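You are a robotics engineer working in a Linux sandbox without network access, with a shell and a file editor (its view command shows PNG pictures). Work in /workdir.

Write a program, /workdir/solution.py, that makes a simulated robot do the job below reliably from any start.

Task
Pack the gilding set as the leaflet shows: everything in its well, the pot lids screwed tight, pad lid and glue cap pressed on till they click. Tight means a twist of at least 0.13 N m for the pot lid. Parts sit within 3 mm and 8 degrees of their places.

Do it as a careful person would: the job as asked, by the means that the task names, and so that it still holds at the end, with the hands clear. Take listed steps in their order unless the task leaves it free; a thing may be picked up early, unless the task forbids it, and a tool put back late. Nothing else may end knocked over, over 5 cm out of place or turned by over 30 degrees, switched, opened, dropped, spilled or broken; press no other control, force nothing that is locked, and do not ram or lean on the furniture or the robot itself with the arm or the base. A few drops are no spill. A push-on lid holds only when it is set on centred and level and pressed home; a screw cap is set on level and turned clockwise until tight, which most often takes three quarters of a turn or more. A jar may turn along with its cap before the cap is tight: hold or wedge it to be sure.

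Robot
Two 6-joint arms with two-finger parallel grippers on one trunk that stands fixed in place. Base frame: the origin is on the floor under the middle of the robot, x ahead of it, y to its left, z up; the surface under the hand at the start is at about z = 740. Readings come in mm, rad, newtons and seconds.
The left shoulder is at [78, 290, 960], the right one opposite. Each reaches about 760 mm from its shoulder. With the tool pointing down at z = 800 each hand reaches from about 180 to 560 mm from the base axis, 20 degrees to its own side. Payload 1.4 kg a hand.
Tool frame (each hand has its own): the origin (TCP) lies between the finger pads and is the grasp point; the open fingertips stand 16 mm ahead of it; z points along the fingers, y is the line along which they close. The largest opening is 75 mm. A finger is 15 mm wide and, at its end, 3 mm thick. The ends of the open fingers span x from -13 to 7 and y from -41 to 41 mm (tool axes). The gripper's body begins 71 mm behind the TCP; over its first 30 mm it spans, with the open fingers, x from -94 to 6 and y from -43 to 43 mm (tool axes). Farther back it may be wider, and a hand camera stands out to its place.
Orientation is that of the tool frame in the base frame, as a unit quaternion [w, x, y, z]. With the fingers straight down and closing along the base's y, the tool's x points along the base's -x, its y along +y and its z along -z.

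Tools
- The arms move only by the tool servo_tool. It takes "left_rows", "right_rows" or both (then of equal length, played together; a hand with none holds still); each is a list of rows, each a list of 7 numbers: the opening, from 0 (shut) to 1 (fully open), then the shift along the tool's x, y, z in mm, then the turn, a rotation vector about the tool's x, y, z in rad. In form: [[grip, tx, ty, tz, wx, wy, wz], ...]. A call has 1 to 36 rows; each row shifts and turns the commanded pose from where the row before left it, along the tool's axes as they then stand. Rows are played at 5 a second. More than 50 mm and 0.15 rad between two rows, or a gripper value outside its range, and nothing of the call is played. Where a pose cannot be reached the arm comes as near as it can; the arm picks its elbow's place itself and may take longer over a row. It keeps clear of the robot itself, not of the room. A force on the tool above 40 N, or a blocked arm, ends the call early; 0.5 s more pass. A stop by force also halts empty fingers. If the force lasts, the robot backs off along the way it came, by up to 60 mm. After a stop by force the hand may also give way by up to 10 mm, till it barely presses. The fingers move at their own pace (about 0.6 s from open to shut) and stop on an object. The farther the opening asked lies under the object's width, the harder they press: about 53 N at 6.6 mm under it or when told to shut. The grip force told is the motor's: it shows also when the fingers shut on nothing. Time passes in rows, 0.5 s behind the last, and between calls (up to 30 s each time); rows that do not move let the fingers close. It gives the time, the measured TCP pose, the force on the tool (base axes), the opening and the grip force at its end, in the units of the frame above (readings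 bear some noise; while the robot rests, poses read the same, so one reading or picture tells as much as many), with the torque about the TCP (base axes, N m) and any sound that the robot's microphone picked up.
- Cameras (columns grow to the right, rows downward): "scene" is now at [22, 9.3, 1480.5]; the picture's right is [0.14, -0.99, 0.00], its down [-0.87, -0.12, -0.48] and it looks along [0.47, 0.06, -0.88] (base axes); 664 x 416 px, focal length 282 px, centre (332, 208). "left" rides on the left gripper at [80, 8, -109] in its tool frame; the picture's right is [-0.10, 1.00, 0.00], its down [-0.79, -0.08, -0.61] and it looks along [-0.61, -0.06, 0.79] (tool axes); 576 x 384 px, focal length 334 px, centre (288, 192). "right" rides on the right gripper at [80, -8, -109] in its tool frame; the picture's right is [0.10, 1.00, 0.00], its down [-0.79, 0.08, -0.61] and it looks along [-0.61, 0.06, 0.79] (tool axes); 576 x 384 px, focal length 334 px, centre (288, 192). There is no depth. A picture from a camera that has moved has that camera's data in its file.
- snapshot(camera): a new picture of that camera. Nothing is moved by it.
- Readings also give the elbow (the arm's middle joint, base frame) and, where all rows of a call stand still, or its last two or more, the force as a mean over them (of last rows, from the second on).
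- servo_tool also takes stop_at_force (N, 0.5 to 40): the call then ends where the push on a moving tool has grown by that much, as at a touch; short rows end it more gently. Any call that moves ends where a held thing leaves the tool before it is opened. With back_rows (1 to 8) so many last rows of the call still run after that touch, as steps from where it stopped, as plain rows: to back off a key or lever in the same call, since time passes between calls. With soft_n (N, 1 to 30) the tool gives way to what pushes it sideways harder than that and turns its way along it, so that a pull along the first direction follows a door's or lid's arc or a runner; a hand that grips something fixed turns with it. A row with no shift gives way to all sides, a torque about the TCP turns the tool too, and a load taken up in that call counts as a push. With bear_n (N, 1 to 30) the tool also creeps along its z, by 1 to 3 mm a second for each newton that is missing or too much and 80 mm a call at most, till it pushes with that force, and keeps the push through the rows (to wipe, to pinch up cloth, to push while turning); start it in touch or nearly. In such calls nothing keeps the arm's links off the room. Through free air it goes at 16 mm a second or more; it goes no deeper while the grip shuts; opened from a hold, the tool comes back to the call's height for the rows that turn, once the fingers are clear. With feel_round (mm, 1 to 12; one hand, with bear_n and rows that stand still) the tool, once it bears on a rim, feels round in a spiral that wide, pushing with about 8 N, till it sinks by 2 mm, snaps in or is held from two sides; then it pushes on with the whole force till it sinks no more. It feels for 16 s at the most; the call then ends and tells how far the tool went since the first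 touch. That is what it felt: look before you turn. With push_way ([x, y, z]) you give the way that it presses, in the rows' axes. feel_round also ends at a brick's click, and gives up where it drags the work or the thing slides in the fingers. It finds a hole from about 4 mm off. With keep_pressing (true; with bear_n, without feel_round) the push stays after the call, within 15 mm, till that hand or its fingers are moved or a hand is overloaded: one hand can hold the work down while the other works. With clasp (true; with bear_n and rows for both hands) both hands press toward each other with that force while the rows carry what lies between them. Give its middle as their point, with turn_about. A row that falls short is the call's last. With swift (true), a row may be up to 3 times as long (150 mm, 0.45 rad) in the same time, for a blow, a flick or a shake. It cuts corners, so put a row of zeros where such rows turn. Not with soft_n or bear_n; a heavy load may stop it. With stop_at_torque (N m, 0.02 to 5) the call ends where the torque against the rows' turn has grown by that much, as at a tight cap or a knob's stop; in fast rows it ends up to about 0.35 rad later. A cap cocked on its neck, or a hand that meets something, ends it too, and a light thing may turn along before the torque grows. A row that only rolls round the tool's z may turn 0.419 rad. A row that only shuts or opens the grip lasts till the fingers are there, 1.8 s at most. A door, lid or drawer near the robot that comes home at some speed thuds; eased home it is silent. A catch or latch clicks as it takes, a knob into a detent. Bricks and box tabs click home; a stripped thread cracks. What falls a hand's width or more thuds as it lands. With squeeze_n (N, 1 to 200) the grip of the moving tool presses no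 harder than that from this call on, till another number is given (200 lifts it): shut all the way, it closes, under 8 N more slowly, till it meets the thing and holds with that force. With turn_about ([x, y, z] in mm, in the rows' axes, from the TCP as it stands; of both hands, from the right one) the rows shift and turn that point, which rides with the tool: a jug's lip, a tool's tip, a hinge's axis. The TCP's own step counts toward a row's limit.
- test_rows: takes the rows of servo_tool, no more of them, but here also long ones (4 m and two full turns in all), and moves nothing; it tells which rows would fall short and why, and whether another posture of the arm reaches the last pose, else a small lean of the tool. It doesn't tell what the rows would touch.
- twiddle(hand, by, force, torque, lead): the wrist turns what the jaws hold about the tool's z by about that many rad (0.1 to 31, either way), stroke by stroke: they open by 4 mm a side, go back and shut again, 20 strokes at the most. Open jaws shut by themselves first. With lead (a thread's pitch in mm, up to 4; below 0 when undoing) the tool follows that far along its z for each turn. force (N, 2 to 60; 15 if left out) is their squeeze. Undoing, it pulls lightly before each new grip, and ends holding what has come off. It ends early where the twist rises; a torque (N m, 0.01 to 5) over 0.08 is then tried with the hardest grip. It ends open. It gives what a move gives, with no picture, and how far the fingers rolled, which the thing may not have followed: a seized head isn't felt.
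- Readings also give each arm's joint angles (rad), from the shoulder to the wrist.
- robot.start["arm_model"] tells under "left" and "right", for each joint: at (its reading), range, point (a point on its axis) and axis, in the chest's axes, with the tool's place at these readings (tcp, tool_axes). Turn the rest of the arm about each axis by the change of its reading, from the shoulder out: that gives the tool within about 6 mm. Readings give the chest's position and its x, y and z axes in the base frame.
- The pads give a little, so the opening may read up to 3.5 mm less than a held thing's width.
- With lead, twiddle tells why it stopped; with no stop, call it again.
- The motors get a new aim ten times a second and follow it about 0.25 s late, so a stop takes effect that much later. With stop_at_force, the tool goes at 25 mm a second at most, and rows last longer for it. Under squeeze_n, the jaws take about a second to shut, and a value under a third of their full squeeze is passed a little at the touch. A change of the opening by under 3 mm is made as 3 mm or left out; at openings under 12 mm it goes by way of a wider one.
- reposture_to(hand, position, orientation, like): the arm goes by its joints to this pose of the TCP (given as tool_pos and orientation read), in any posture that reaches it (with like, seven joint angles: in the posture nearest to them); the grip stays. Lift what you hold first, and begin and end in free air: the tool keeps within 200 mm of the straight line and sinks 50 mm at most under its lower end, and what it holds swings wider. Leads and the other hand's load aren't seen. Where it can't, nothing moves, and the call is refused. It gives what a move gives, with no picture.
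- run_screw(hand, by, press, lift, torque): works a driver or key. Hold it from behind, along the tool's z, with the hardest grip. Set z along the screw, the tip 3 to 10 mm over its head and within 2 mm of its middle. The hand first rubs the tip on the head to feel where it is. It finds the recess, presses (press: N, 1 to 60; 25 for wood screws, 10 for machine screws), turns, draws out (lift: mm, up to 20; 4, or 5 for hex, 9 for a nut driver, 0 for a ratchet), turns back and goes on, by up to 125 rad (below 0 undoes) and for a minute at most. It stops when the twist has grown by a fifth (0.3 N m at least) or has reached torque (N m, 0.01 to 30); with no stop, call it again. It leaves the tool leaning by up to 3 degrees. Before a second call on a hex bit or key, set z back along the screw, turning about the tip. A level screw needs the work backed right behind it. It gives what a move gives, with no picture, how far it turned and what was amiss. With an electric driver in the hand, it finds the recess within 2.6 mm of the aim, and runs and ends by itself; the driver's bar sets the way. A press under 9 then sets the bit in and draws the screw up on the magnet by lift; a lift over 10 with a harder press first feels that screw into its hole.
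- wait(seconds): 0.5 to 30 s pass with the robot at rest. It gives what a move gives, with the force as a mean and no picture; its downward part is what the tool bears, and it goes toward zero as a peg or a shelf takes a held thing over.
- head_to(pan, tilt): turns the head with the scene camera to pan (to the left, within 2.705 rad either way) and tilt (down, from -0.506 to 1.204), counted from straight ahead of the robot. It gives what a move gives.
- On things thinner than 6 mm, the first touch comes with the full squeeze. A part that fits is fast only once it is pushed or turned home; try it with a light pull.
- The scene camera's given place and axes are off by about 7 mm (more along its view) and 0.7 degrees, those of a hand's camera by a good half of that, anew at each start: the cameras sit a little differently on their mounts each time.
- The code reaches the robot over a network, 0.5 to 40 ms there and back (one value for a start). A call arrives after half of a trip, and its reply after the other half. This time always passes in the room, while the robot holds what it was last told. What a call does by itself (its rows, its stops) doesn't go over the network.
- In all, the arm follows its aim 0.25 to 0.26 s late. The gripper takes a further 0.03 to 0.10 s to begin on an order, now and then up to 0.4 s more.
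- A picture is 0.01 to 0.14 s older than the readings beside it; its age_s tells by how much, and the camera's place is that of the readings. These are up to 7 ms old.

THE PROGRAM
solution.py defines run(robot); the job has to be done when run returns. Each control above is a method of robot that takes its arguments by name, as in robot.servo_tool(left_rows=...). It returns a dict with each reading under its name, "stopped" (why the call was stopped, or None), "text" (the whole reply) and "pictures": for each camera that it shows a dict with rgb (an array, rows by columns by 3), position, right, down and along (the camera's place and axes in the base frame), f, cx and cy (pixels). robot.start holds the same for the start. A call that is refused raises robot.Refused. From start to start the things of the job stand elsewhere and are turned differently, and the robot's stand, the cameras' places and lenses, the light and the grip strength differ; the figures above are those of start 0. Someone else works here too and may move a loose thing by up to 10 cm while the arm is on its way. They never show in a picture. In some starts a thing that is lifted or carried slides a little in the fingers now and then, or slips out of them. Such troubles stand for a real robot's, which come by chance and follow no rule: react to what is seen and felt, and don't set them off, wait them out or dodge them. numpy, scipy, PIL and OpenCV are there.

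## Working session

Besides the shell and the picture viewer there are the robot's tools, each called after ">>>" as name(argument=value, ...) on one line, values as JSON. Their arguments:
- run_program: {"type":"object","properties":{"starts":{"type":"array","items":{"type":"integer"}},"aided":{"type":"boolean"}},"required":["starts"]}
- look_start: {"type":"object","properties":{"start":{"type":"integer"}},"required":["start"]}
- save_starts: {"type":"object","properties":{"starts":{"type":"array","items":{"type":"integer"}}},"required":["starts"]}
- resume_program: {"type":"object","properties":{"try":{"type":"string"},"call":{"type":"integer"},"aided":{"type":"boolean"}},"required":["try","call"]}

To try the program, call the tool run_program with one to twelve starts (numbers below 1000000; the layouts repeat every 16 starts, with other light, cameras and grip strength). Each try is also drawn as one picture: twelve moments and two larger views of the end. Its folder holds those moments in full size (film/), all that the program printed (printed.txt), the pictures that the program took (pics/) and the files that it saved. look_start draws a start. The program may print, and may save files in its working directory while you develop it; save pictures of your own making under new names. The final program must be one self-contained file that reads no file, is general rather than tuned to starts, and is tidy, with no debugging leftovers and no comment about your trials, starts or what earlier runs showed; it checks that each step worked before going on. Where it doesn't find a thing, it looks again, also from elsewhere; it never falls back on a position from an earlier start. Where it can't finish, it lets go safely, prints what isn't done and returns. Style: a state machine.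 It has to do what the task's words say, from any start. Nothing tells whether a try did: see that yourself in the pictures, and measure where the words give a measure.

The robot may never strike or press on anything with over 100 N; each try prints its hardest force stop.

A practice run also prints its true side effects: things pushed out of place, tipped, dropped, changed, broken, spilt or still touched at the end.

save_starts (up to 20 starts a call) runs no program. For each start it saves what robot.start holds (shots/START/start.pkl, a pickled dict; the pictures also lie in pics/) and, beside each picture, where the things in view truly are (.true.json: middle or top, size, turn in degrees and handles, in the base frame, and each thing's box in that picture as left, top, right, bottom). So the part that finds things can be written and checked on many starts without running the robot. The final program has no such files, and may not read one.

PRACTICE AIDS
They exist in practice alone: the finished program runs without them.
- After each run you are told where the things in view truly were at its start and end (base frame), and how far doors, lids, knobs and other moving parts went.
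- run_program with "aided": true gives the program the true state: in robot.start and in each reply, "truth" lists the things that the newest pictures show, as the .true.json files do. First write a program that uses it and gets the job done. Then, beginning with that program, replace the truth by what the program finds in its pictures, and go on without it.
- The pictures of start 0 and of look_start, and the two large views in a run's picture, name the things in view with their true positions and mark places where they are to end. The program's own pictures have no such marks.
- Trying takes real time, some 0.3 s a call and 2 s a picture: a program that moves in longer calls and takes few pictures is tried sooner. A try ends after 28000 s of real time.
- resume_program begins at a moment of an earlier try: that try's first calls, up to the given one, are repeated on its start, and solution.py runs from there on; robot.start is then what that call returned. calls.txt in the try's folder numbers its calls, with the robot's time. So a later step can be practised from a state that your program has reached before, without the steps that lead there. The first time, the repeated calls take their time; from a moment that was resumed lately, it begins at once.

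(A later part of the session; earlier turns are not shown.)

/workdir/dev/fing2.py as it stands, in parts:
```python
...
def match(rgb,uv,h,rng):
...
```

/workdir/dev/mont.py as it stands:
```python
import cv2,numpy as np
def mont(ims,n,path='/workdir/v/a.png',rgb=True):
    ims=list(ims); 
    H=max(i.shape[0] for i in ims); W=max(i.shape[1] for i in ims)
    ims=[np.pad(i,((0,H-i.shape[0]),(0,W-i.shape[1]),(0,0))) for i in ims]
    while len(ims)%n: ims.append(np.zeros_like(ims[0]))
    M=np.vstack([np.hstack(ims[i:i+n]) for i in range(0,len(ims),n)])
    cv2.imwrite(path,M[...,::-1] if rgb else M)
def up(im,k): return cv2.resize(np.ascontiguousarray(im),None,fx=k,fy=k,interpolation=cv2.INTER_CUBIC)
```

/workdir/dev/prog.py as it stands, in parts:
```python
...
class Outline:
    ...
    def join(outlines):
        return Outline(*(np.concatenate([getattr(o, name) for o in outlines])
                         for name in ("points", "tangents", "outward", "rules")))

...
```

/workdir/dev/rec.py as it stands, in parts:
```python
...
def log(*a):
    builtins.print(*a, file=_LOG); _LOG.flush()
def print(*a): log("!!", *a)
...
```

```bash
cd /workdir; cat src/p4_room.py src/p4b_finding.py; cat dev/x_p1.py dev/plans.py dev/data.py dev/fv.py
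```

```text
# ------------------------------------------------------------------------------------------------ obstacles

CELL, MAP_CORNER, MAP_SHAPE = 2.0, np.array([-100.0, -900.0]), (650, 900)
LEAFLET_WIDTH, LEAFLET_DEPTH, LEAFLET_HEIGHT = 430.0, 153.0, 266.0
LEAFLET_PICTURES = np.array([(102.0, 24, 42), (-107, 26, 46), (-155, 112, 194)])
TABLE_RIM = 75.0
STAND = np.array([160.0, 430.0, 857.0])  # the front, the side and the top of the plate that bears the arms


def cells(points):
    return np.clip(np.round((points[..., :2] - MAP_CORNER) / CELL).astype(int), 0, np.array(MAP_SHAPE) - 1)


def pile(heights, points, height, margin=0.0):
    """Raises a height map over the convex footprint of some points."""
    ring = circle(margin, corners=8)
    hull = cv2.convexHull(cells((points[:, None] + ring).reshape(-1, 3))[:, ::-1].astype(np.int32))
    x, y, width, depth = cv2.boundingRect(hull)
    patch = cv2.fillConvexPoly(np.zeros((depth, width), np.float32), hull - [x, y], float(height))
    np.maximum(heights[y:y + depth, x:x + width], patch, out=heights[y:y + depth, x:x + width])


def widened(heights, margin):
    size = 2 * round(margin / CELL) + 1
    return cv2.dilate(heights, cv2.getStructuringElement(cv2.MORPH_ELLIPSE, (size, size)))


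def clearance(heights, poses, points):
    """How high the lowest of some points, carried by each pose, stays over a height map."""
    world = apply(poses, points)
    index = cells(world)
    return (world[..., 2] - heights[index[..., 0], index[..., 1]]).min(-1)


def hand_points(opening):
    """Points on the fingers, the gripper's body, the camera and the wrist, in the tool frame."""
    profile = [(6, z) for z in (16, 8, 0, -12, -25, -38, -50, -62)] + [
        (0, 16), (-6, 16), (-13, 8), (-21, 0), (-31, -10), (-42, -21), (-52, -29), (-63, -36), (-80, -44), (-98, -51), (-98, -64)]
    fingers = [(x, sign * (opening / 2 + outer * np.interp(z, [-50, -12, 16], [24, 8, 3])), z)
               for x, z in profile for sign in (-1, 1) for outer in (0, 1)]
    body = itertools.product(np.linspace(-96, 8, 7), np.linspace(-46, 46, 7), [-64])
    back = itertools.product([-96, 8], np.linspace(-46, 46, 5), [-85, -108])
    camera = [(x, y, z) for x, z in ((28, -116), (48, -116), (66, -116), (85, -105), (104, -120), (88, -138)) for y in (-26, -9, 9, 26)]
    wrist = [point + [-44, 0, z] for point in circle(42, corners=10) for z in (-130, -180)]
    return np.array([*fingers, *body, *back, *camera, *wrist], float)


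def patches(view, colour):
    """Convex outlines of the patches of one colour, the largest first."""
    mask = ((view.maps[colour] > 0.6) * view.open).astype(np.uint8)
    mask = cv2.morphologyEx(mask, cv2.MORPH_CLOSE, np.ones((5, 5), np.uint8))
    hulls = [cv2.convexHull(contour).astype(np.float32)
             for contour in cv2.findContours(mask, cv2.RETR_EXTERNAL, cv2.CHAIN_APPROX_SIMPLE)[0]]
    return sorted((hull for hull in hulls if cv2.contourArea(hull) > 4), key=cv2.contourArea, reverse=True)


def centroid(hull):
    moments = cv2.moments(hull)
    return np.array([moments["m10"], moments["m01"]]) / moments["m00"] if moments["m00"] > 1 else hull[:, 0].mean(0)


def find_leaflet(view, tray):
    """The middle of the leaflet's foot (y to the back), from its three dark pictures, or None."""
    spots = np.array([centroid(hull) for hull in patches(view, "purple")[1:4]])
    if len(spots) < 3:
        return None
    fit = least_squares(lambda p: (view.project(apply(upright(*p[:2], TABLE_TOP, p[2]), LEAFLET_PICTURES)) - spots).ravel(),
                        [*place_of(tray, (0, 200, 0))[:2], heading(tray)], x_scale=[200, 200, 1])
    return upright(*fit.x[:2], TABLE_TOP, fit.x[2]) if abs(fit.fun).max() < 5 else None


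class Room:
    """The fixed things: table, board, tray, leaflet and the robot's own posts."""

    def __init__(self, tray, leaflet):
        self.tray = tray
        self.board = tray @ shift(*BOARD_CENTRE, BOARD_TOP - TRAY_TOP)
        self.leaflet = self.board @ shift(0, BOARD_SIZE[1] / 2 + 40, TABLE_TOP - BOARD_TOP) if leaflet is None else leaflet
        self.heights = np.zeros(MAP_SHAPE, np.float32)
        pile(self.heights, apply(self.board, rectangle(1700, 900) + [0, 450 - BOARD_SIZE[1] / 2 - TABLE_RIM, 0]), TABLE_TOP)
        pile(self.heights, apply(self.board, rectangle(*BOARD_SIZE)), BOARD_TOP)
        for corner in rectangle(TRAY_SIZE[0] - 16, TRAY_SIZE[1] - 16):
            pile(self.heights, apply(tray, rectangle(34, 34) + corner), BOARD_TOP + 7)
        pile(self.heights, apply(tray, rectangle(*TRAY_SIZE)), TRAY_TOP)
        for back in np.arange(0, LEAFLET_DEPTH, 4):
            strip = rectangle(LEAFLET_WIDTH, LEAFLET_DEPTH - back) + [0, (LEAFLET_DEPTH + back) / 2, 0]
            pile(self.heights, apply(self.leaflet, strip), TABLE_TOP + (back + 4) * LEAFLET_HEIGHT / LEAFLET_DEPTH, 8)
        pile(self.heights, rectangle(*2 * STAND[:2]), STAND[2])
        for post in (SHOULDER, SHOULDER * [1, -1, 1], np.zeros(3)):
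            pile(self.heights, circle(70) + post, 1050)

    def ground(self, point):
        """Height of the table, the board or the tray under a point."""
        if (abs(place_of(inv(self.tray), point)[:2]) < np.array(TRAY_SIZE) / 2).all():
            return TRAY_TOP
        return BOARD_TOP if (abs(place_of(inv(self.board), point)[:2]) < np.array(BOARD_SIZE) / 2).all() else TABLE_TOP

    def supports(self, point):
        """Planes on which a part near a point may rest: the ground, and slopes down from the board's edge."""
        local = place_of(inv(self.board), point)
        planes = [shift(z=height) for height in {self.ground(point + corner) for corner in rectangle(16, 16)}]
        for quarter in range(4):
            edge = spin(2, quarter * np.pi / 2) @ shift(x=BOARD_SIZE[quarter % 2] / 2)
            beyond, along, _ = place_of(inv(edge), local)
            if -8 < beyond < 26 and abs(along) < BOARD_SIZE[1 - quarter % 2] / 2 + 15:
                planes += [self.board @ edge @ spin(1, slope) for slope in (0.3, 0.5)]
        return planes

    def bears(self, part):
        """Whether a part that stands level could do so here, given the board's edge."""
        inside = (np.array(BOARD_SIZE) / 2 - abs(apply(inv(self.board), [part.middle, *part.corners])[:, :2])).min(1)
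        return inside[0] > -3 if part.corners[:, 2].min() > (TABLE_TOP + BOARD_TOP) / 2 else inside.max() < 4

    def in_the_open(self, point, eye):
        """Whether a point lies over the table, within the arms' reach, and is not behind the leaflet."""
        ray = np.linspace(point + 25 * UP, eye, 40)[:20]
        return (self.heights[tuple(cells(point))] >= TABLE_TOP and point[0] > STAND[0]
                and np.hypot(point[0] - SHOULDER[0], abs(point[1]) - SHOULDER[1]) < 760
                and clearance(self.heights, np.eye(4), ray) > 0)


# ------------------------------------------------------------------------------------------- finding the parts

# How far a fit may change a part's height and its tilt.
STIFF, AT_HEIGHT, SLOPING, LOOSE = (0.3, 0.012), (0.3, 0.1), (2.0, 0.08), (6.0, 0.25)
PLAUSIBLE, CLEAR, CERTAIN = 0.55, 0.8, 0.92


@dataclass(eq=False)
class Sighting(Part):
    """A part as fitted to a picture.  A rating of 1 is as good as its kind usually gets; evidence counts edges."""
    rating: float = 0.0
    evidence: float = 0.0
    freedom: tuple = STIFF


def freedom_of(part):
    return SLOPING if abs(wrap(lean(part.pose), np.pi / 2)) > 0.08 else STIFF


def quarter_turns(kind):
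    """The turns under which a part keeps its shape but shows its print differently; the first is no turn."""
    return spin(2, np.arange(4 if kind.symmetry == 1 else 1) * np.pi / 2)


def resting(kind, poses):
    poses = np.array(poses).reshape(-1, 4, 4)
    poses[:, 2, 3] = -apply(poses, kind.body.corners)[..., 2].min(1)
    return poses


def postures(kind):
    """How a part can stand, and how it can lie, on a level plane, with every turn that looks different."""
    turns = spin(2, np.arange(24) * np.pi / 12)
    standing = turns[:24 // (4 if kind.symmetry == 1 else kind.symmetry)]
    lying = turns[:{"lid": 0, "pad": 0, "pad lid": 0, "sponge": 12, "cap": 12}.get(kind.name, 24)] @ spin(0, np.pi / 2)
    return resting(kind, standing), resting(kind, lying)


POSTURES = {name: postures(kind) for name, kind in KINDS.items()}
USUAL_SHARE = {"gold pot": 0.55, "magenta pot": 0.66, "blue pot": 0.66, "green pot": 0.66, "brush": 0.7, "dropper": 0.7, "star": 0.75}


def inner_pixels(hull):
    """Pixels spread over a convex outline."""
    corners = hull[np.linspace(0, len(hull) - 1, 10).astype(int), 0]
    middle = centroid(hull)
    return np.vstack([middle + (corners - middle) * share for share in (0.45, 0.8)])


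def sight(view, kind, pose, freedom=STIFF, reach=3.0, hidden_by=(), floor=0.0):
    """Fits a part to a picture, from a guess that may be off by `reach` mm.  Edges below `floor` do not show."""
    def outline_in(view, pose):
        outline = in_sight(kind.outline(view, pose), pose, view, hidden_by)
        return outline.where(apply(pose, outline.points)[:, 2] > floor)

    pixels = np.clip(reach * view.focal / norm(pose[:3, 3] - view.pose[:3, 3]), 2.5, 16)
    fit = fit_pose([view], pose, outline_in, (pixels, max(pixels / 2, 2), 1.7, 1.5),
                   [reach, reach, *freedom, freedom[1], 0.2], pivot=kind.middle)
    colour = 1.0
    if kind.colour != "clear":
        colour = 0.55 + 0.45 * min(sample(view.maps[kind.colour], inner_pixels(kind.patch_in(view, fit.pose))).mean() / 0.3, 1)
    rating = colour * fit.count / (fit.count / max(fit.share, 0.01) + 8) / USUAL_SHARE.get(kind.name, 0.85)
    return Sighting(kind, fit.pose, rating, rating * fit.count ** 0.5, freedom)


def slide_to(view, pose, plane, point, pixel):
    """The pose slid along a plane till a point of it shows at a pixel."""
    eye, ray, anchor = view.pose[:3, 3], view.rays(pixel), place_of(pose, point)
    return shift(*eye + ray * ((anchor - eye) @ plane[:3, 2]) / (ray @ plane[:3, 2]) - anchor) @ pose


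def scan(view, kind, plane, posture, pixel):
    """The place on a plane, near a pixel, where a part in some posture best meets the edges and its colour."""
    centre = kind.patch.mean(0)
    pose = slide_to(view, plane @ posture, plane, centre, pixel)
    outline = kind.outline(view, pose)
    points = apply(pose, outline.points)
    pixels = view.project(points)
    along = view.project(points + 0.2 * outline.tangents @ pose[:3, :3].T) - pixels
    directions = np.round(np.arctan2(along[:, 0], -along[:, 1]) * 8 / np.pi).astype(int) % 8
    span = 18 * view.focal / norm(pose[:3, 3] - view.pose[:3, 3])
    steps = np.round(np.linspace(-span, span, 25)).astype(int)

    def window(pixels):
        x, y = np.round(pixels).astype(int).T[..., None, None]
        return np.clip(y + steps[:, None], 0, view.rgb.shape[0] - 1), np.clip(x + steps, 0, view.rgb.shape[1] - 1)

    score = view.edge_maps[(directions[:, None, None], *window(pixels))].mean(0)
    if kind.colour != "clear":
        score *= 0.3 + view.maps[kind.colour][window(inner_pixels(kind.patch_in(view, pose)))].mean(0)
    row, column = np.unravel_index(score.argmax(), score.shape)
    return score.max(), slide_to(view, pose, plane, centre, pixel + steps[[column, row]])


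def clear_lid_spots(room, view):
    """Pixels at which thin bright lines form a square of the pad lid's size."""
    pale = cv2.GaussianBlur(view.rgb.min(2), (0, 0), 0.8)
    lines = np.clip(pale / (cv2.medianBlur(np.clip(pale, 0, 255).astype(np.uint8), 9) + 10.0) - 0.96, 0, 0.12)
    x, y = np.meshgrid(*[np.arange(-240, 240, 1.25)] * 2)
    points = np.stack([x, y, np.full(x.shape, 11.5)], -1) + view.on_level(view.centre * [1, 0.6], BOARD_TOP)
    plan = sample((lines * cv2.erode(view.open, np.ones((7, 7)))).astype(np.float32), view.project(points))
    best = np.zeros(plan.shape, np.float32)
    for turn in np.arange(12) * np.pi / 24:
        sides = []
        for quarter in range(4):
            side = apply(spin(2, turn + quarter * np.pi / 2), [(17, -14, 0), (17, 14, 0)])[:, :2] / 1.25 + 20
            stroke = cv2.line(np.zeros((41, 41), np.float32), *(side * 16).astype(int), 1.0, 2, cv2.LINE_8, 4)
            sides.append(cv2.filter2D(plan, -1, stroke / stroke.sum()))
        best = np.maximum(best, np.sort(sides, axis=0)[:2].mean(0))
    rows, columns = np.nonzero((best == cv2.dilate(best, np.ones((25, 25)))) & (best > 0.008))
    spots = [points[rows[i], columns[i]] for i in np.argsort(-best[rows, columns])]
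    return [view.project(spot) for spot in spots if room.in_the_open(spot, view.pose[:3, 3])][:8]


def weighed(room, sighting):
    """The sighting, rated down if it has the part rest in an unusual or impossible way."""
    weight = {STIFF: 1.0, SLOPING: 0.97, LOOSE: 0.85}[sighting.freedom]
    weight *= 0.85 if lean(sighting.pose) > 1 and sighting.kind.name != "cap" else 1
    weight *= 0.8 if sighting.freedom == STIFF and not room.bears(sighting) else 1
    return Sighting(sighting.kind, sighting.pose, weight * sighting.rating, weight * sighting.evidence, sighting.freedom)


def best_sighting(room, view, kind, pixel):
    """The best fit of one kind near a pixel."""
    standing, lying = POSTURES[kind.name]
    planes = room.supports(view.on_level(pixel, BOARD_TOP + kind.patch[:, 2].mean()))
    fits = []
    for postures in (standing, lying):
        if fits and kind.name != "cap" and max(fit.rating for fit in fits) > CERTAIN:
            break
        for plane in (plane for plane in planes if postures is standing or not lean(plane)):
            guesses = sorted((scan(view, kind, plane, posture, pixel) for posture in postures), key=lambda guess: -guess[0])
            for _, pose in guesses[:2]:
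                fit = sight(view, kind, pose, SLOPING if lean(plane) else STIFF)
                fits.append(weighed(room, fit))
                if fit.rating > 0.3:
                    fits += [weighed(room, sight(view, kind, fit.pose @ turn, fit.freedom, 1.5)) for turn in quarter_turns(kind)[1:]]
    return max(fits, key=lambda fit: fit.evidence)


def spot_parts(room, view, kinds, known, wanted=lambda spot: True):
    """Sightings of some kinds at the wanted spots, leaving out what the known parts account for."""
    eye, sightings = view.pose[:3, 3], []
    for colour in sorted({kind.colour for kind in kinds}, key=lambda colour: (colour == "clear", colour)):
        if colour == "clear":
            seeds = [(pixel, None) for pixel in clear_lid_spots(room, view)]
        else:
            seeds = [(centroid(patch), patch) for patch in patches(view, colour)[:40]]
        for pixel, patch in seeds:
            spot = view.on_level(pixel, BOARD_TOP + 12)
            if not (wanted(spot) and room.in_the_open(spot, eye)):
                continue
            for kind in (kind for kind in kinds if kind.colour == colour):
                usual = cv2.contourArea(kind.patch_in(view, shift(*spot - 12 * UP))) + 20
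                settled = known + [sighting for sighting in sightings if sighting.rating > CERTAIN]
                if ((patch is None or 0.15 < cv2.contourArea(patch) / usual < 2.6)
                        and not any(part.covers(eye, view.rays(pixel)) for part in settled)):
                    sightings.append(best_sighting(room, view, kind, pixel))
    return sightings


def sort_out(sightings, known=()):
    """The best sightings that neither overlap nor make more parts of a kind than the set has."""
    parts = list(known)
    for sighting in sorted(sightings, key=lambda sighting: -sighting.rating):
        if (sighting.rating > PLAUSIBLE and all(norm(sighting.middle - part.middle) > 23 for part in parts)
                and sum(part.kind is sighting.kind for part in parts) < COUNTS[sighting.kind.name]):
            parts.append(sighting)
    return parts[len(known):]


def hollowness(view, cap):
    """Above zero if the cap's underside shows as a dark hole in a lighter ring, below zero if as an even disc."""
    hole, ring = (np.median(sample(view.rgb[..., 2], view.project(apply(cap, np.vstack([circle(radius) for radius in radii])))))
                  for radii in ((1.5, 3, 4.2), (6.9,)))
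    return np.clip(0.82 - hole / (ring + 1), -0.2, 0.4)
def run(robot):
    job = restore(robot, "029_start71", 318, "screw"); b = job.bench; arm = b.arms[0]; G["state"]="probe"
    goal = job.goal(job.step)
    def show(tag):
        r = job.robot.last; v = b.look(arm)
        q = np.delete(np.array(r["left_joint angles"]), 2)
        log(tag, "real q", q, "mine", arm.joints(arm.reported), "cmd", arm.joints(arm.command), "F", r["left_ft_force"], "drift", fmt(arm.drift), v.placed, "margin", round(float(reach_margin(1, arm.reported)),2), "fk err", f1(link_frames(1, q)[-1][:3,3] - arm.reported[:3,3]))
    base = goal @ spin(2, 0) @ grip_pose(KINDS["lid"], 0, 4.5)
    arm_, poses = plan_strokes(b.arms, job.work_heights(), goal, b.random, 0)
    start = raised(poses[0], 50)
    arm.travel(shift(x=-90) @ start, b.heights()); show("a")
    for dx in (-70, -50, -40, -30, -20, -15, -10, -5, 0, 4, -10, -30):
        try:
            arm.drift = np.zeros(6); arm.move(shift(x=dx) @ start, pace=8)
        except Mishap as e: log("mishap", e)
        show(dx)
from data import *
import sys,os,time
CK={int(r.split('start')[1])%16:(os.path.basename(r),0,'final') for r in sorted(glob.glob('/workdir/runs/0*_start*')) if os.path.exists(r+'/ck/0_final.pkl')}
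def first(run):
    n=min(int(f.split('_')[0]) for f in os.listdir(f'/workdir/runs/{run}/ck') if 'choose' in f); return run,n,'choose'
for k,r in {0:'024_start16',1:'026_start33',3:'026_start19',6:'026_start22'}.items():
    if k not in CK: CK[k]=first(r)
def simulate(L,only=None):
    job=checkpoint(*CK[L]); b=job.bench; b.room=Room(b.room.tray,b.room.leaflet); out=[]
    for step in job.steps:
        job.step=step; goal=job.goal(step)
        free=[p for p in b.parts if p.kind.name==step.name and all(o.part is not p for o in job.steps)]
        step.part=part=min(free,key=lambda p:norm(p.middle-goal[:3,3])); s=''; at=part.middle.round()
        for i in range(5 if only is None or step.name in only else 0):
            part.pose=squared_up(part); t0=time.time()
            t=Planner(b.arms,b.room,job.work_heights(),part,b.random,0).plan(goal)
            if t is None: s+=f'FAIL{at[:2]}'; break
            P=part.pose@t.grasp; s+=t.arm.hand[0]+f'{57.3*np.arccos(-P[2,2]):.0f}'
            if t.width!=part.kind.width: s+='E'
            if t.opening>t.width+15: s+='S'
            if t.arm.margin(P)<1.5: s+='!'
            if time.time()-t0>6: s+=f'({time.time()-t0:.0f}s)'
            part.pose=t.target
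            if t.final: break
        part.pose=goal
        if step.name=='lid' and only is None:
            p=plan_strokes(b.arms,job.work_heights(),goal,b.random,0); s+='/'+('NONE' if p is None else p[0].hand[0]+str(len(p[1])))
        if s: out.append(f'{step.name[:5]}:{s}')
    print(L,' '.join(out),flush=True)
if __name__=='__main__':
    for L in map(int,sys.argv[1].split(',')) if sys.argv[1]!='all' else sorted(CK): simulate(L,sys.argv[2:] or None)
import pickle,cv2,numpy as np,json,glob
import prog
from prog import *
np.set_printoptions(precision=2,suppress=True,linewidth=200)
def load(run):
    R=[]; f=open(f'/workdir/runs/{run}/rec.pkl','rb')
    while True:
        try: R.append(pickle.load(f))
        except Exception: break
    return R
class Run:
    def __init__(s,run):
        s.run=run; s.R=load(run); s.pics={r['n']:r for r in s.R if r['kind']=='pic'}; s.views={r['n']:r for r in s.R if r['kind']=='view'}
        import os
        s.placed={r['n']:r['pose'] for r in s.R if r['kind']=='placed'}; s.fits=[r for r in s.R if r['kind']=='fit']
        fs=sorted((f for f in glob.glob(f'/workdir/runs/{run}/pics/*.png') if not os.path.basename(f).startswith('000_')),key=lambda f:int(os.path.basename(f).split('_')[0])); s.files=dict(zip(sorted(s.pics),fs[len(fs)-len(s.pics):]))
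        if os.path.isdir(f'/workdir/runs/{run}/p'): s.files={n:f'/workdir/runs/{run}/p/{n}.png' for n in s.pics}
        rm=[r for r in s.R if r['kind']=='room']
        if rm: s.rm=rm[0]; s.room=Room(s.rm['tray'],s.rm['leaflet'])
    def picture(s,n):
        r=s.pics[n]; return dict(r['meta'],rgb=cv2.imread(s.files[n])[...,::-1].copy())
    def view(s,n):
        p=s.picture(n)
        if s.pics[n]['cam']=='scene': v=View(p,s.rm['scene_error']@camera_pose(p),s.rm['scene_balance'])
        else:
            r=s.views[n]; v=View(p,s.placed.get(n,r['pose']),r['balance'],gripper_cover(p,SIDES[r['hand']],r['mount'],r['opening']))
        v.n=n; return v
    def survey(s): return [n for r in s.R if r['kind']=='survey' for n in r['n']]
    def truth(s):
        T={}
        for tr in [s.rm.get('start_truth') or []]+[r['truth'] or [] for r in s.pics.values()]:
            for t in tr: T[t['name'],tuple(t['centre'])]=t
        c=[t for t in T.values() if 'insert' in t['name']]
        if c: c=np.array(c[0]['centre'][:2])
        else: c=np.round((s.room.tray[:2,3]-[32,0])/50)*50+[32,0]
        W=s.room.tray@inv(upright(*c,768,-np.pi/2))
        return [dict(t,world=place_of(W,t['centre']),wyaw=np.radians(t['yaw'])+heading(W)) for t in T.values() if 'gilding' not in t['name']]

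import io,types
def checkpoint(run,n,name):
    class U(pickle.Unpickler):
        def persistent_load(s,i):
            if i=='robot': return types.SimpleNamespace(Refused=KeyError)
            return getattr(prog,i[1]) if i[0]=='class' else KINDS[i[1]] if i[1] != "sponge" or i[2:] in ((17,), (17, 51)) else sponge_kind(i[3] if len(i) > 3 else 51, i[2])
    return U(open(f'/workdir/runs/{run}/ck/{n}_{name}.pkl','rb')).load()
# fv.py run n n n ... : overlays of the fits at these views (suffix r = raw too)
from ov import *
import sys
R=Run(sys.argv[1]); ims=[]
for a in sys.argv[2:]:
    n=int(a.rstrip('rf')); v=R.view(n)
    if a.endswith('f'): ims.append(np.clip(v.rgb,0,255).astype(np.uint8)); continue
    f=[f for f in R.fits if f['n']==n][-1]; k=KINDS[f['name']]; k=k if k.width==f['width'] else sponge_kind(width=f['width'])
    if a.endswith('r'): ims.append(overlay(v,k,f['pose'],260,False,half=42))
    ims.append(overlay(v,k,f['pose'],260,half=42)); cv2.putText(ims[-1],str(n),(3,14),0,.5,(255,255,0))
mont(ims,3 if any(a.endswith('f') for a in sys.argv[2:]) else 6)
```

```bash
cd /workdir/runs; python3 - <<'E'
import re,glob
for r in sorted(glob.glob('029_start*')):
    st=''
    for l in open(r+'/log.txt'):
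        if re.match('[A-Z_]+ \[',l): st=l.split()[0]
        m=re.match(r'   watch (.*?) v(\d+)( unplaced)? drift \[.*?\] s(\S+) n(\d+) moved \[(.*?)\] ?(.*)',l)
        if m:
            v=[float(x) for x in m[6].split()]
            if (v[0]**2+v[1]**2+v[2]**2)**.5>2.6 or max(map(abs,v[3:]))>3: print(r[-2:],st,m[1],m[2],'U' if m[3] else '',m[4],m[5],v,m[7][9:])
E
```

```text
64 INSERT gold pot 193  0.50 125 [-1.8, 0.4, -0.1, -0.1, -8.4, 0.1] [ 1.6 -0.1 -0.5] tilt 8/5 yaw 90/95
64 PICK green pot 266  0.75 184 [0.3, 0.2, -0.3, 0.2, -6.1, -0.0] [-0.6  0.5  0.7] tilt 16/18 yaw 102/101
64 PICK lid 375  0.92 118 [-2.4, -0.1, 2.7, 0.0, -14.7, -0.0] [-2.  -0.6 -3.4] tilt 14/0 yaw 0/-108
65 PICK cap 1023  1.05 23 [0.7, 0.4, 0.3, 0.0, -7.8, 0.0] [ 3.8  1.8 -1.4] tilt 97/89 yaw -85/50
66 PICK pad lid 770  0.99 98 [-1.2, 0.0, -6.9, 0.0, 0.6, -0.2] [-0.5 -0.9  1.1] tilt 2/1 yaw -3/87
66 COVER cap 1153  1.00 33 [1.5, 0.0, 0.8, -0.0, 10.5, -0.0] 
66 COVER cap 1165  1.00 34 [-0.2, 0.0, 1.6, -0.0, 4.3, 0.0] 
68 PICK lid 304  0.89 102 [-1.6, -0.3, 2.2, -0.1, 2.8, -0.0] [ 0.6 -0.6 -2.4] tilt 2/0 yaw -4/101
69 COVER pad lid 909  0.79 92 [2.5, -0.2, -3.7, 0.0, 1.5, -0.1] [-0.  -1.6 -1.9] tilt 1/1 yaw 0/-180
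70 PICK sponge 602  1.00 51 [-1.0, 0.0, -3.2, 0.2, 1.5, 0.2] [-1.5 -2.8  1.8] tilt 2/1 yaw 28/118
70 COVER cap 870  1.37 48 [2.6, -0.2, 1.3, -0.0, 16.6, -0.0] 
70 PICK cap 978  1.00 34 [0.8, 0.3, -1.1, -0.0, 5.0, 0.0] 
71 INSERT blue pot 162  0.69 176 [-1.3, 0.0, -2.4, 0.0, 6.2, 0.1] [ 0.5 -1.6 -1.8] tilt 13/8 yaw -1/-180
72 PICK sponge 644  1.00 59 [3.4, -0.2, -0.0, 0.0, 0.5, -0.1] [-0.5 -1.3 -1. ] tilt 0/2 yaw 95/-175
77 INSERT gold pot 135  0.57 156 [2.3, 0.4, 4.2, -0.1, 6.8, 0.1] [ 2.1 -0.2 -4.6] tilt 7/1 yaw 90/0
77 PICK blue pot 171  0.62 152 [0.1, 0.0, 0.0, 0.1, 4.2, -0.0] [ 0.5  1.2 -1.6] tilt 18/15 yaw 125/-55
77 SET_DOWN lid 517  0.84 108 [-2.4, 0.0, 4.5, 0.0, -20.6, 0.0] [-0.9 -2.6 -5.7] tilt 21/0 yaw -58/-15<stdin>:5: SyntaxWarning: invalid escape sequence '\['
```

```bash
cd /workdir/runs; python3 - <<'E'
import re,glob
for r in sorted(glob.glob('029_start*')):
    st='';seq=[];name=''
    def flush():
        if seq and max(max(map(abs,s[1])) for s in seq if not s[2] or 1)>2.6: print(r[-2:],name,' '.join(f"{s[0]}{'U' if s[2] else ''}{s[1]}" for s in seq).replace(', ',','))
    for l in open(r+'/log.txt'):
        if l.startswith('PICK'): flush(); seq=[]
        m=re.match(r'   (watch|keep) (.*?) v(\d+)( unplaced)? drift .*est-true \[(.*?)\]',l)
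        if m: name=m[2]; seq.append((m[1][0]+m[3],[round(float(x)) for x in m[5].split()],m[4]))
    flush()
E
```

```text
64 lid k367[0,1,0] k371[-1,1,0] w375[-2,-1,-3] w377[0,-1,-4] w379[0,-1,-4] w381[0,0,-4] w389[0,0,-3] w390[0,0,-3] w392[0,0,-4] w394[0,-1,-3]
64 lid k565[1,3,1] k569[2,5,1] w575[2,4,0] w577[0,0,1] w579[0,0,0] w581[0,0,1]
64 pad k651[-2,-1,0] k655[-3,-1,0] w659[-1,-1,0] w661[-1,-2,-2] w663[0,-3,-1] w665[0,-2,-2]
64 sponge k679[1,-2,1] k682[1,-2,1] w685[0,-3,2] w688[0,-1,0] w690[0,-1,0]
64 pad lid k783[0,-4,0] k786[1,-5,0] w789[0,-4,0] w791[0,0,-1] w793[0,1,0] w795[0,1,-1]
64 heart k1001[0,-2,0] k1004[0,-1,0] w1011[0,1,0] w1013[2,0,-1] w1015[2,0,-1] w1017[3,0,-1]
65 blue pot k157[10,56,0]
65 lid k363[-1,0,-3] k366[-1,0,-3] w372[-2,0,-2] w374[1,1,-1] w376[0,1,-1] w378[1,1,-1]
65 lid k447[-2,1,0] k450[-3,1,0] w455[-3,0,0] w457[-1,1,1] w459[-1,0,1] w461[-1,1,1]
65 pad k653[0,-3,1] k656[-1,-4,1] w661[-2,-4,1] w663[0,0,0] w665[0,0,0] w667[0,0,0]
65 brush k857U[2,-2,1] k860U[1,-3,1] w864U[2,-2,1] w867[-1,0,-1] w869[-1,1,-1]
65 brush k885[0,0,0] k888[0,-1,0] w893[2,-2,0] w895[0,1,-3] w897[0,0,-4] w899[0,0,-4]
65 dropper k921U[0,-3,2] k925[1,-1,1] w932[2,0,1] w935[-1,0,1] w937[-2,0,1]
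65 dropper k949[0,0,1] k952[0,-1,2] w956[0,0,2] w958U[-1,-1,2] w960[-2,0,0] w962[-2,0,0] w970[-2,-1,0] w971[-2,0,1] w973[-2,-1,0] w975[-3,-1,0] w983[-2,0,1] w984[-2,0,1] w986[-2,-1,1] w988[-2,0,0]
65 cap k1014[3,0,0] k1017[4,1,0] w1023[4,2,-1]
66 lid k491[1,2,0] k494[1,3,0] w500[0,3,-1] w502[1,-3,-1] w504[2,-3,-1] w506[1,-3,-2]
66 pad lid k689[0,-2,0] k692U[-1,-3,0] w699U[-2,-2,1] w702[-1,-1,1] w704[-1,0,1]
66 pad lid k761[-1,-1,-9] k764[-1,0,-9] w770[0,-1,1] w772[0,1,1] w774[0,1,1] w776[-1,1,1]
66 star k946[1,-1,-5] k949[1,-1,-5] w953[1,-1,-6] w956[0,2,-6] w958[1,1,-6]
66 heart k1028[1,-1,0] k1031[1,-1,0] w1038[1,-1,-1] w1041[2,-2,-3] w1043[1,-2,-2]
66 cap k1145[0,-6,0] w1149[0,-5,0] w1200[0,-4,-2]
67 magenta pot k100[-2,-1,0] k103[-2,0,0] w107[-2,0,-1] w109[0,0,3] w111[0,0,2] w113[0,0,3]
67 lid k300[-2,3,1] k303U[-2,2,1] w310U[-2,1,1] w313[0,0,-2] w315[0,0,-2] w317[0,0,-2]
67 sponge k578[-1,-1,0] k582[-1,-2,0] w587[-1,-1,0] w590[-1,-3,2] w592[-2,-1,1]
67 sponge k635U[0,-3,0] k638U[0,-4,0] w641U[1,-4,0] w643[2,0,0] w645[2,0,-1] w647[2,0,-1]
67 pad lid k659[0,-4,0] k662[0,-4,0] w665[0,-3,-1] w667[0,1,-1] w669[-1,1,-1] w671[0,1,0]
67 star k730[1,-2,0] k733[2,-2,0] w738[1,-3,0] w740[2,0,-1] w742[0,0,0] w744[0,0,0]
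67 dropper k855U[1,-3,1] k858U[0,-2,1] w863U[2,-3,2] w866[0,-3,0] w868[0,-2,0]
68 green pot k233[-2,0,1] k236[-2,1,1] w242[-3,1,1] w245[0,1,0] w247[0,2,-1]
68 lid k465U[2,0,0] k468U[3,0,1] w474U[1,0,2] w476[0,-2,0] w478[-1,-1,0] w480[0,-2,0]
68 lid k550[0,1,-2] k553[0,1,-2] w559[1,2,-2] w561[0,-3,-2] w563[2,-3,-1] w565[1,-3,-1]
68 sponge k662[0,-1,1] k665[0,-2,1] w672[0,-3,1] w675[-1,0,-1] w677[-1,-1,-1]
68 star k807[0,-2,0] k810[0,-3,1] w815[0,-2,1] w817[1,0,0] w819[1,-1,-1] w821[2,0,0] w829[1,-1,0] w830[1,-1,0] w832[1,0,0] w834[0,-1,0]
68 brush k901[0,-3,0] k904[0,-3,0] w911[-1,-4,-1] w913[0,-2,-2] w915[0,-1,-2] w917[0,-2,-1] w929[0,-1,-1] w930[1,-1,-1] w932[0,-1,-1] w934[0,-1,-2]
69 green pot k174[-3,1,0] k177[-3,1,0] w180[-3,1,0] w182[-1,-1,0] w184[0,-1,0] w186[0,-1,0] w198[-1,-1,0] w199[0,-1,0] w201[0,-1,0] w203[0,-1,1]
69 lid k218[-2,0,-2] k221[-2,-1,-2] w225[-2,0,-1] w227[0,0,-2] w229[0,0,-2] w231[0,0,-2] w243[0,0,-3] w244[0,0,-2] w246[0,0,-2] w248[0,0,-2]
69 lid k412[-1,2,0] k415[0,3,0] w419[0,2,-1] w421[1,-2,0] w423[1,-2,0] w425[1,-2,-1]
69 lid k495[1,2,0] k499[1,4,1] w504[1,4,0] w506[1,-1,0] w508[1,-1,0] w510[1,-1,0]
69 pad k599[2,-2,1] k602[4,-2,2] w609[5,-3,1] w611[0,5,0] w613[1,6,-1] w615[0,6,-1]
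69 sponge k634[2,-1,1] k638[1,-2,1] w644[0,-2,1] w647[-2,0,0] w649[-3,0,0]
69 pad lid k765[-1,-1,-1] k769[-1,0,-1] w774[-2,0,-2] w776[0,-2,-2] w778[1,-1,-2] w780[0,-1,-2] w788[0,-1,-2] w789[0,-1,-2] w791[0,-2,-2] w793[1,-1,-2] w802[0,-1,-3] w803[0,-1,-2] w805[0,-1,-2] w807[0,-2,-2]
69 pad lid k829[0,0,-2] k832[0,-1,-2] w837[0,-1,-2] w839[0,1,-2] w841[0,1,-3] w843[0,1,-3]
69 pad lid k896[-1,-3,-5] k900[-1,-4,-4] w907[0,-5,-5] w909[0,-2,-2] w911[0,-3,-3] w913[0,-2,-2]
70 lid k216[2,3,-2] k219[2,2,-1] w222[1,3,-1] w224[0,-3,0] w226[0,-3,-1] w228[0,-3,0]
70 sponge k594[0,-2,1] k597[0,-3,1] w602[-2,-3,2] w605[0,-1,0] w607[0,-1,0]
71 blue pot k147U[4,5,0] k151U[7,6,0] w158U[8,4,-2] w160[1,-1,-4] w162[0,-2,-2] w164[0,-2,-2]
71 green pot k180[0,3,0] k183[0,2,1] w188[-1,1,1] w190[-1,0,2] w192[-1,0,1] w194[-1,0,0]
72 sponge k636[0,-9,1] k639[-1,-6,0] w644[0,-1,-1] w646[0,0,-1] w648[0,-1,0] w650[0,0,-1]
72 star k697[-1,-3,0] k701[0,-3,0] w708[-1,-2,0] w710[0,-1,1] w712[0,-2,0] w714[0,-2,-1]
72 heart k730[0,-3,0] k734[0,-1,1] w738[-1,-1,0] w740[-1,0,0] w742[-1,1,0] w744[0,0,0] w752[0,1,-1] w753[0,1,-1] w755[0,1,0] w757[0,1,0]
72 cap k835[1,0,0] k839[2,0,0] w843[1,0,0] w846[-1,-3,0] w848[-1,-3,-1]
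74 magenta pot k115[-2,2,0] k118U[-2,2,0] w125U[-3,2,1] w127[0,0,1] w129[-1,0,0] w131[-1,0,1]
74 lid k242[10,-36,0]
74 lid k503U[0,3,1] k506[1,0,1] w511[0,0,0] w513[0,-2,0] w515[1,-2,0] w517[1,-2,0] w529[1,-2,0] w530[1,-2,0] w532[0,-2,0] w534[1,-1,0]
75 pad k624[0,-3,1] k628[0,-4,1] w635[-1,-4,1] w637[0,0,1] w639[0,0,1] w641[-1,0,1]
75 star k781[1,-1,0] k784[1,1,0] w790[2,2,0] w792[4,-1,-1] w794[4,0,-2] w796[4,0,-2]
75 brush k854[0,-1,0] k858[0,-1,0] w865[-1,0,-3] w867[1,-1,-2] w869[1,-1,-3] w871[1,-1,-3] w880[1,-1,-3] w881[1,-1,-3] w883[1,0,-3] w885[1,0,-2]
75 dropper k899[1,1,0] k902[0,2,0] w905[2,2,2] w908[0,-1,3] w910[0,-1,3] w912[0,-2,3] w926[0,-1,3] w927[0,-1,3] w929[1,-1,4] w931[0,-1,4] w939[0,0,4] w940[0,-1,4] w942[1,-1,3] w944[1,0,3] w953[-1,0,4] w958[1,1,1] w960[1,2,-1]
77 magenta pot k98[0,1,-1] k102[0,1,-1] w106[0,2,-1] w108[2,0,-1] w110[3,0,-2] w112[3,0,-2]
77 gold pot k125[-1,2,0] k129[0,4,1] w133[-1,3,0] w135[2,0,-5] w137[3,-1,-5] w139[3,-1,-4]
77 blue pot k162[1,1,-1] k165[1,1,-1] w171[0,1,-2] w173[3,0,-2] w175[3,0,-2] w177[3,-1,-2]
77 lid k225[1,-1,1] k228[3,0,1] w233[3,0,1] w235[1,-4,-1] w237[1,-3,-1] w239[2,-3,0]
77 lid k503[-1,0,0] k507[-1,0,0] w512[0,0,0] w515[0,0,-2] w517[-1,-3,-6]
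77 pad k620[-1,-2,1] k623[-3,-2,1] w626[-3,-2,1] w628[-1,0,1] w630[-2,-1,1] w632[-1,0,1]
77 sponge k719[-1,1,1] k722[-1,1,1] w726[-1,1,1] w728[-2,0,2] w730[-2,1,3] w732[-2,0,2]
77 pad lid k750[0,-3,0] k753[1,-4,0] w760[0,-5,0] w762[-1,1,0] w764[-1,0,0] w766[-1,0,0]
77 cap k929[0,-3,0] k932[0,-4,0] w937[1,-4,1]
```

```bash
cd /workdir/dev; cat evfit.py; cat ov.py
```

```text
"""re-fit recorded sightings from the recorded pose, old against new code"""
import sys; sys.path.insert(0,'/tmp')
from data import *
import prog_old, os
NAMES={'pot lid':'lid','set sponge':'sponge','felt glue pad':'pad','glue pad lid':'pad lid','new star stamp':'star','new heart stamp':'heart','stubby dusting brush':'brush','tacky glue dropper':'dropper','dropper cap':'cap',**{f'{c} flake pot':f'{c} pot' for c in('magenta','gold','blue','green')}}
def cases(runs,tags):
    for run in runs:
        R=Run(run); tray=R.room.tray; W=tray@inv(upright(*np.round((tray[:2,3]-[32,0])/50)*50+[32,0],768,-np.pi/2))
        for f in R.fits:
            if f['tag'] not in tags: continue
            k=KINDS[f['name']]; m=place_of(f['pose'],k.middle)
            c=[t for t in R.pics[f['n']]['truth'] or [] if NAMES.get(t['name'])==f['name'] and norm(place_of(W,t['centre'])-m)<15]
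            if c: yield R,f,place_of(W,c[0]['centre']),c[0]
if __name__=='__main__':
    import collections
    E=collections.defaultdict(list)
    for R,f,true,t in cases(['024_start17','026_start19','026_start33']+[os.path.basename(r) for r in glob.glob('/workdir/runs/028*')],('again','keep')):
        v=R.view(f['n']); k=KINDS[f['name']]; pose=shift(*true-place_of(f['pose'],k.middle))@f['pose']; ray=unit(true-v.pose[:3,3]); row=[]
        for sw in (1e-3,.1,.2,.35):
            prog.EDGE_SWELL=sw; s=sight(v,k,pose,SLOPING); e=s.middle-true; row+=[e@ray,s.rating]
        E[f['name']].append(row)
    for k,v in E.items(): v=np.array(v); print(f'{k:12}',len(v),'depth mean',v[:,::2].mean(0),'sd',v[:,::2].std(0),'rating',v[:,1::2].mean(0))
from data import *
from mont import *
NAMES={'pot lid':'lid','set sponge':'sponge','felt glue pad':'pad','glue pad lid':'pad lid','new star stamp':'star','new heart stamp':'heart','stubby dusting brush':'brush','tacky glue dropper':'dropper','dropper cap':'cap',**{f'{c} flake pot':f'{c} pot' for c in('magenta','gold','blue','green')}}
def overlay(v,kind,pose,px=288,show=True,half=None):
    c=v.project(place_of(pose,(0,0,kind.size[2]/2))); d=norm(v.pose[:3,3]-pose[:3,3])
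    r=int((half or (norm(kind.size)*.55))*v.focal/d); k=px/(2*r)
    M=np.array([[-k,0,px/2+k*c[0]],[0,-k,px/2+k*c[1]]]); im=cv2.warpAffine(np.clip(v.rgb,0,255).astype(np.uint8),M,(px,px),flags=cv2.INTER_CUBIC)
    if show:
        o=kind.outline(v,pose)
        if len(o.points):
          t,n,w,seen=match_edges(v,pose,o,1.5); P=v.project(apply(pose,o.points))
          for p,q,ww,s in zip(P,t,w,seen):
            a=M@[*p,1]; cv2.circle(im,(int(a[0]*4),int(a[1]*4)),4,(90,90,255) if not s else (0,255,0) if ww>.5 and norm(p-q)<1 else (255,0,0),-1,cv2.LINE_AA,2)
    return im
def truth_poses(t,kind):
    c=t.get('world',t['centre']); y=t.get('wyaw',np.radians(t['yaw']))
    if t['tilt']<3: return [upright(*c,y+k*np.pi/2)@shift(z=-kind.size[2]/2) for k in range(4 if kind.symmetry<4 else 1)]
    P=[]
    for a in np.arange(0,6.28,.2618 if t['tilt']>60 else np.pi/2):
        if t['tilt']>60: P.append(upright(*c,a)@spin(1,np.radians(t['tilt']))@shift(z=-kind.size[2]/2))
        else: P.append(upright(*c,a)@spin(1,np.radians(t['tilt']))@spin(2,y-a)@shift(z=-kind.size[2]/2))
    return P
class Crop(View):
    def __init__(s,o):
        s.rgb=o['rgb'].astype(np.float32); s.pose=o['pose']; s.focal=o['f']; s.centre=o['centre']; s.open=o['open'].astype(np.float32)
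        s.maps=colour_maps(s.rgb,o['level'])
```

```bash
cd /workdir/runs; python3 - <<'E'
import re,glob
for r in sorted(glob.glob('029_start*')):
    st='';k=0;out=[]
    for l in open(r+'/log.txt'):
        if re.match(r'[A-Z_]+ \[',l): st=l.split()[0];k=0
        m=re.match(r'   watch (.*?) v(\d+)( unplaced)? drift \[.*?\] s(\S+) n(\d+) moved \[(.*?)\] ?(.*)',l)
        if m:
            k+=1
            v=[float(x) for x in m[6].split()]
            if st!='PICK' and k<=3 and ((v[0]**2+v[1]**2+v[2]**2)**.5>.7): out.append(f"{m[1]} v{m[2]}#{k} {v[:3]} {v[4]}".replace(', ',','))
    print(r[-2:],' | '.join(out))
E
grep -h "left the tool" 029*/log.txt | cut -c1-250
```

```text
64 sponge v714#3 [0.1,0.8,0.1] -0.0
65 
66 cap v1153#2 [1.5,0.0,0.8] 10.5
67 star v742#2 [1.9,-0.1,-1.5] 3.0
68 
69 pad lid v909#1 [2.5,-0.2,-3.7] 1.5
70 sponge v577#3 [-0.0,0.9,-0.0] -0.1 | cap v870#3 [2.6,-0.2,1.3] 16.6
71 blue pot v162#2 [-1.3,0.0,-2.4] 6.2 | lid v219#1 [0.7,-0.1,0.4] -0.2
72 
74 
75 cap v1108#1 [0.7,0.1,0.4] -0.1
77 gold pot v135#1 [2.3,0.4,4.2] 6.8 | lid v517#2 [-2.4,0.0,4.5] -20.6
  [315 551.0] servo_tool {} STOP: stopped in row 5 (left hand): the held thing left the tool; the commanded pose is now the measured one | stopped in row 5 (left hand): the held thing left the tool; the commanded pose is now the measured one
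!! SCREW: stopped in row 5 (left hand): the held thing left the tool; the commanded pose is now the measured one
  [1050 1777.2] servo_tool {} STOP: stopped in row 21 (right hand): the held thing left the tool; the commanded pose is now the measured one | stopped in row 21 (right hand): the held thing left the tool; the commanded pose is now the measured one
!! COVER: stopped in row 21 (right hand): the held thing left the tool; the commanded pose is now the measured one
```

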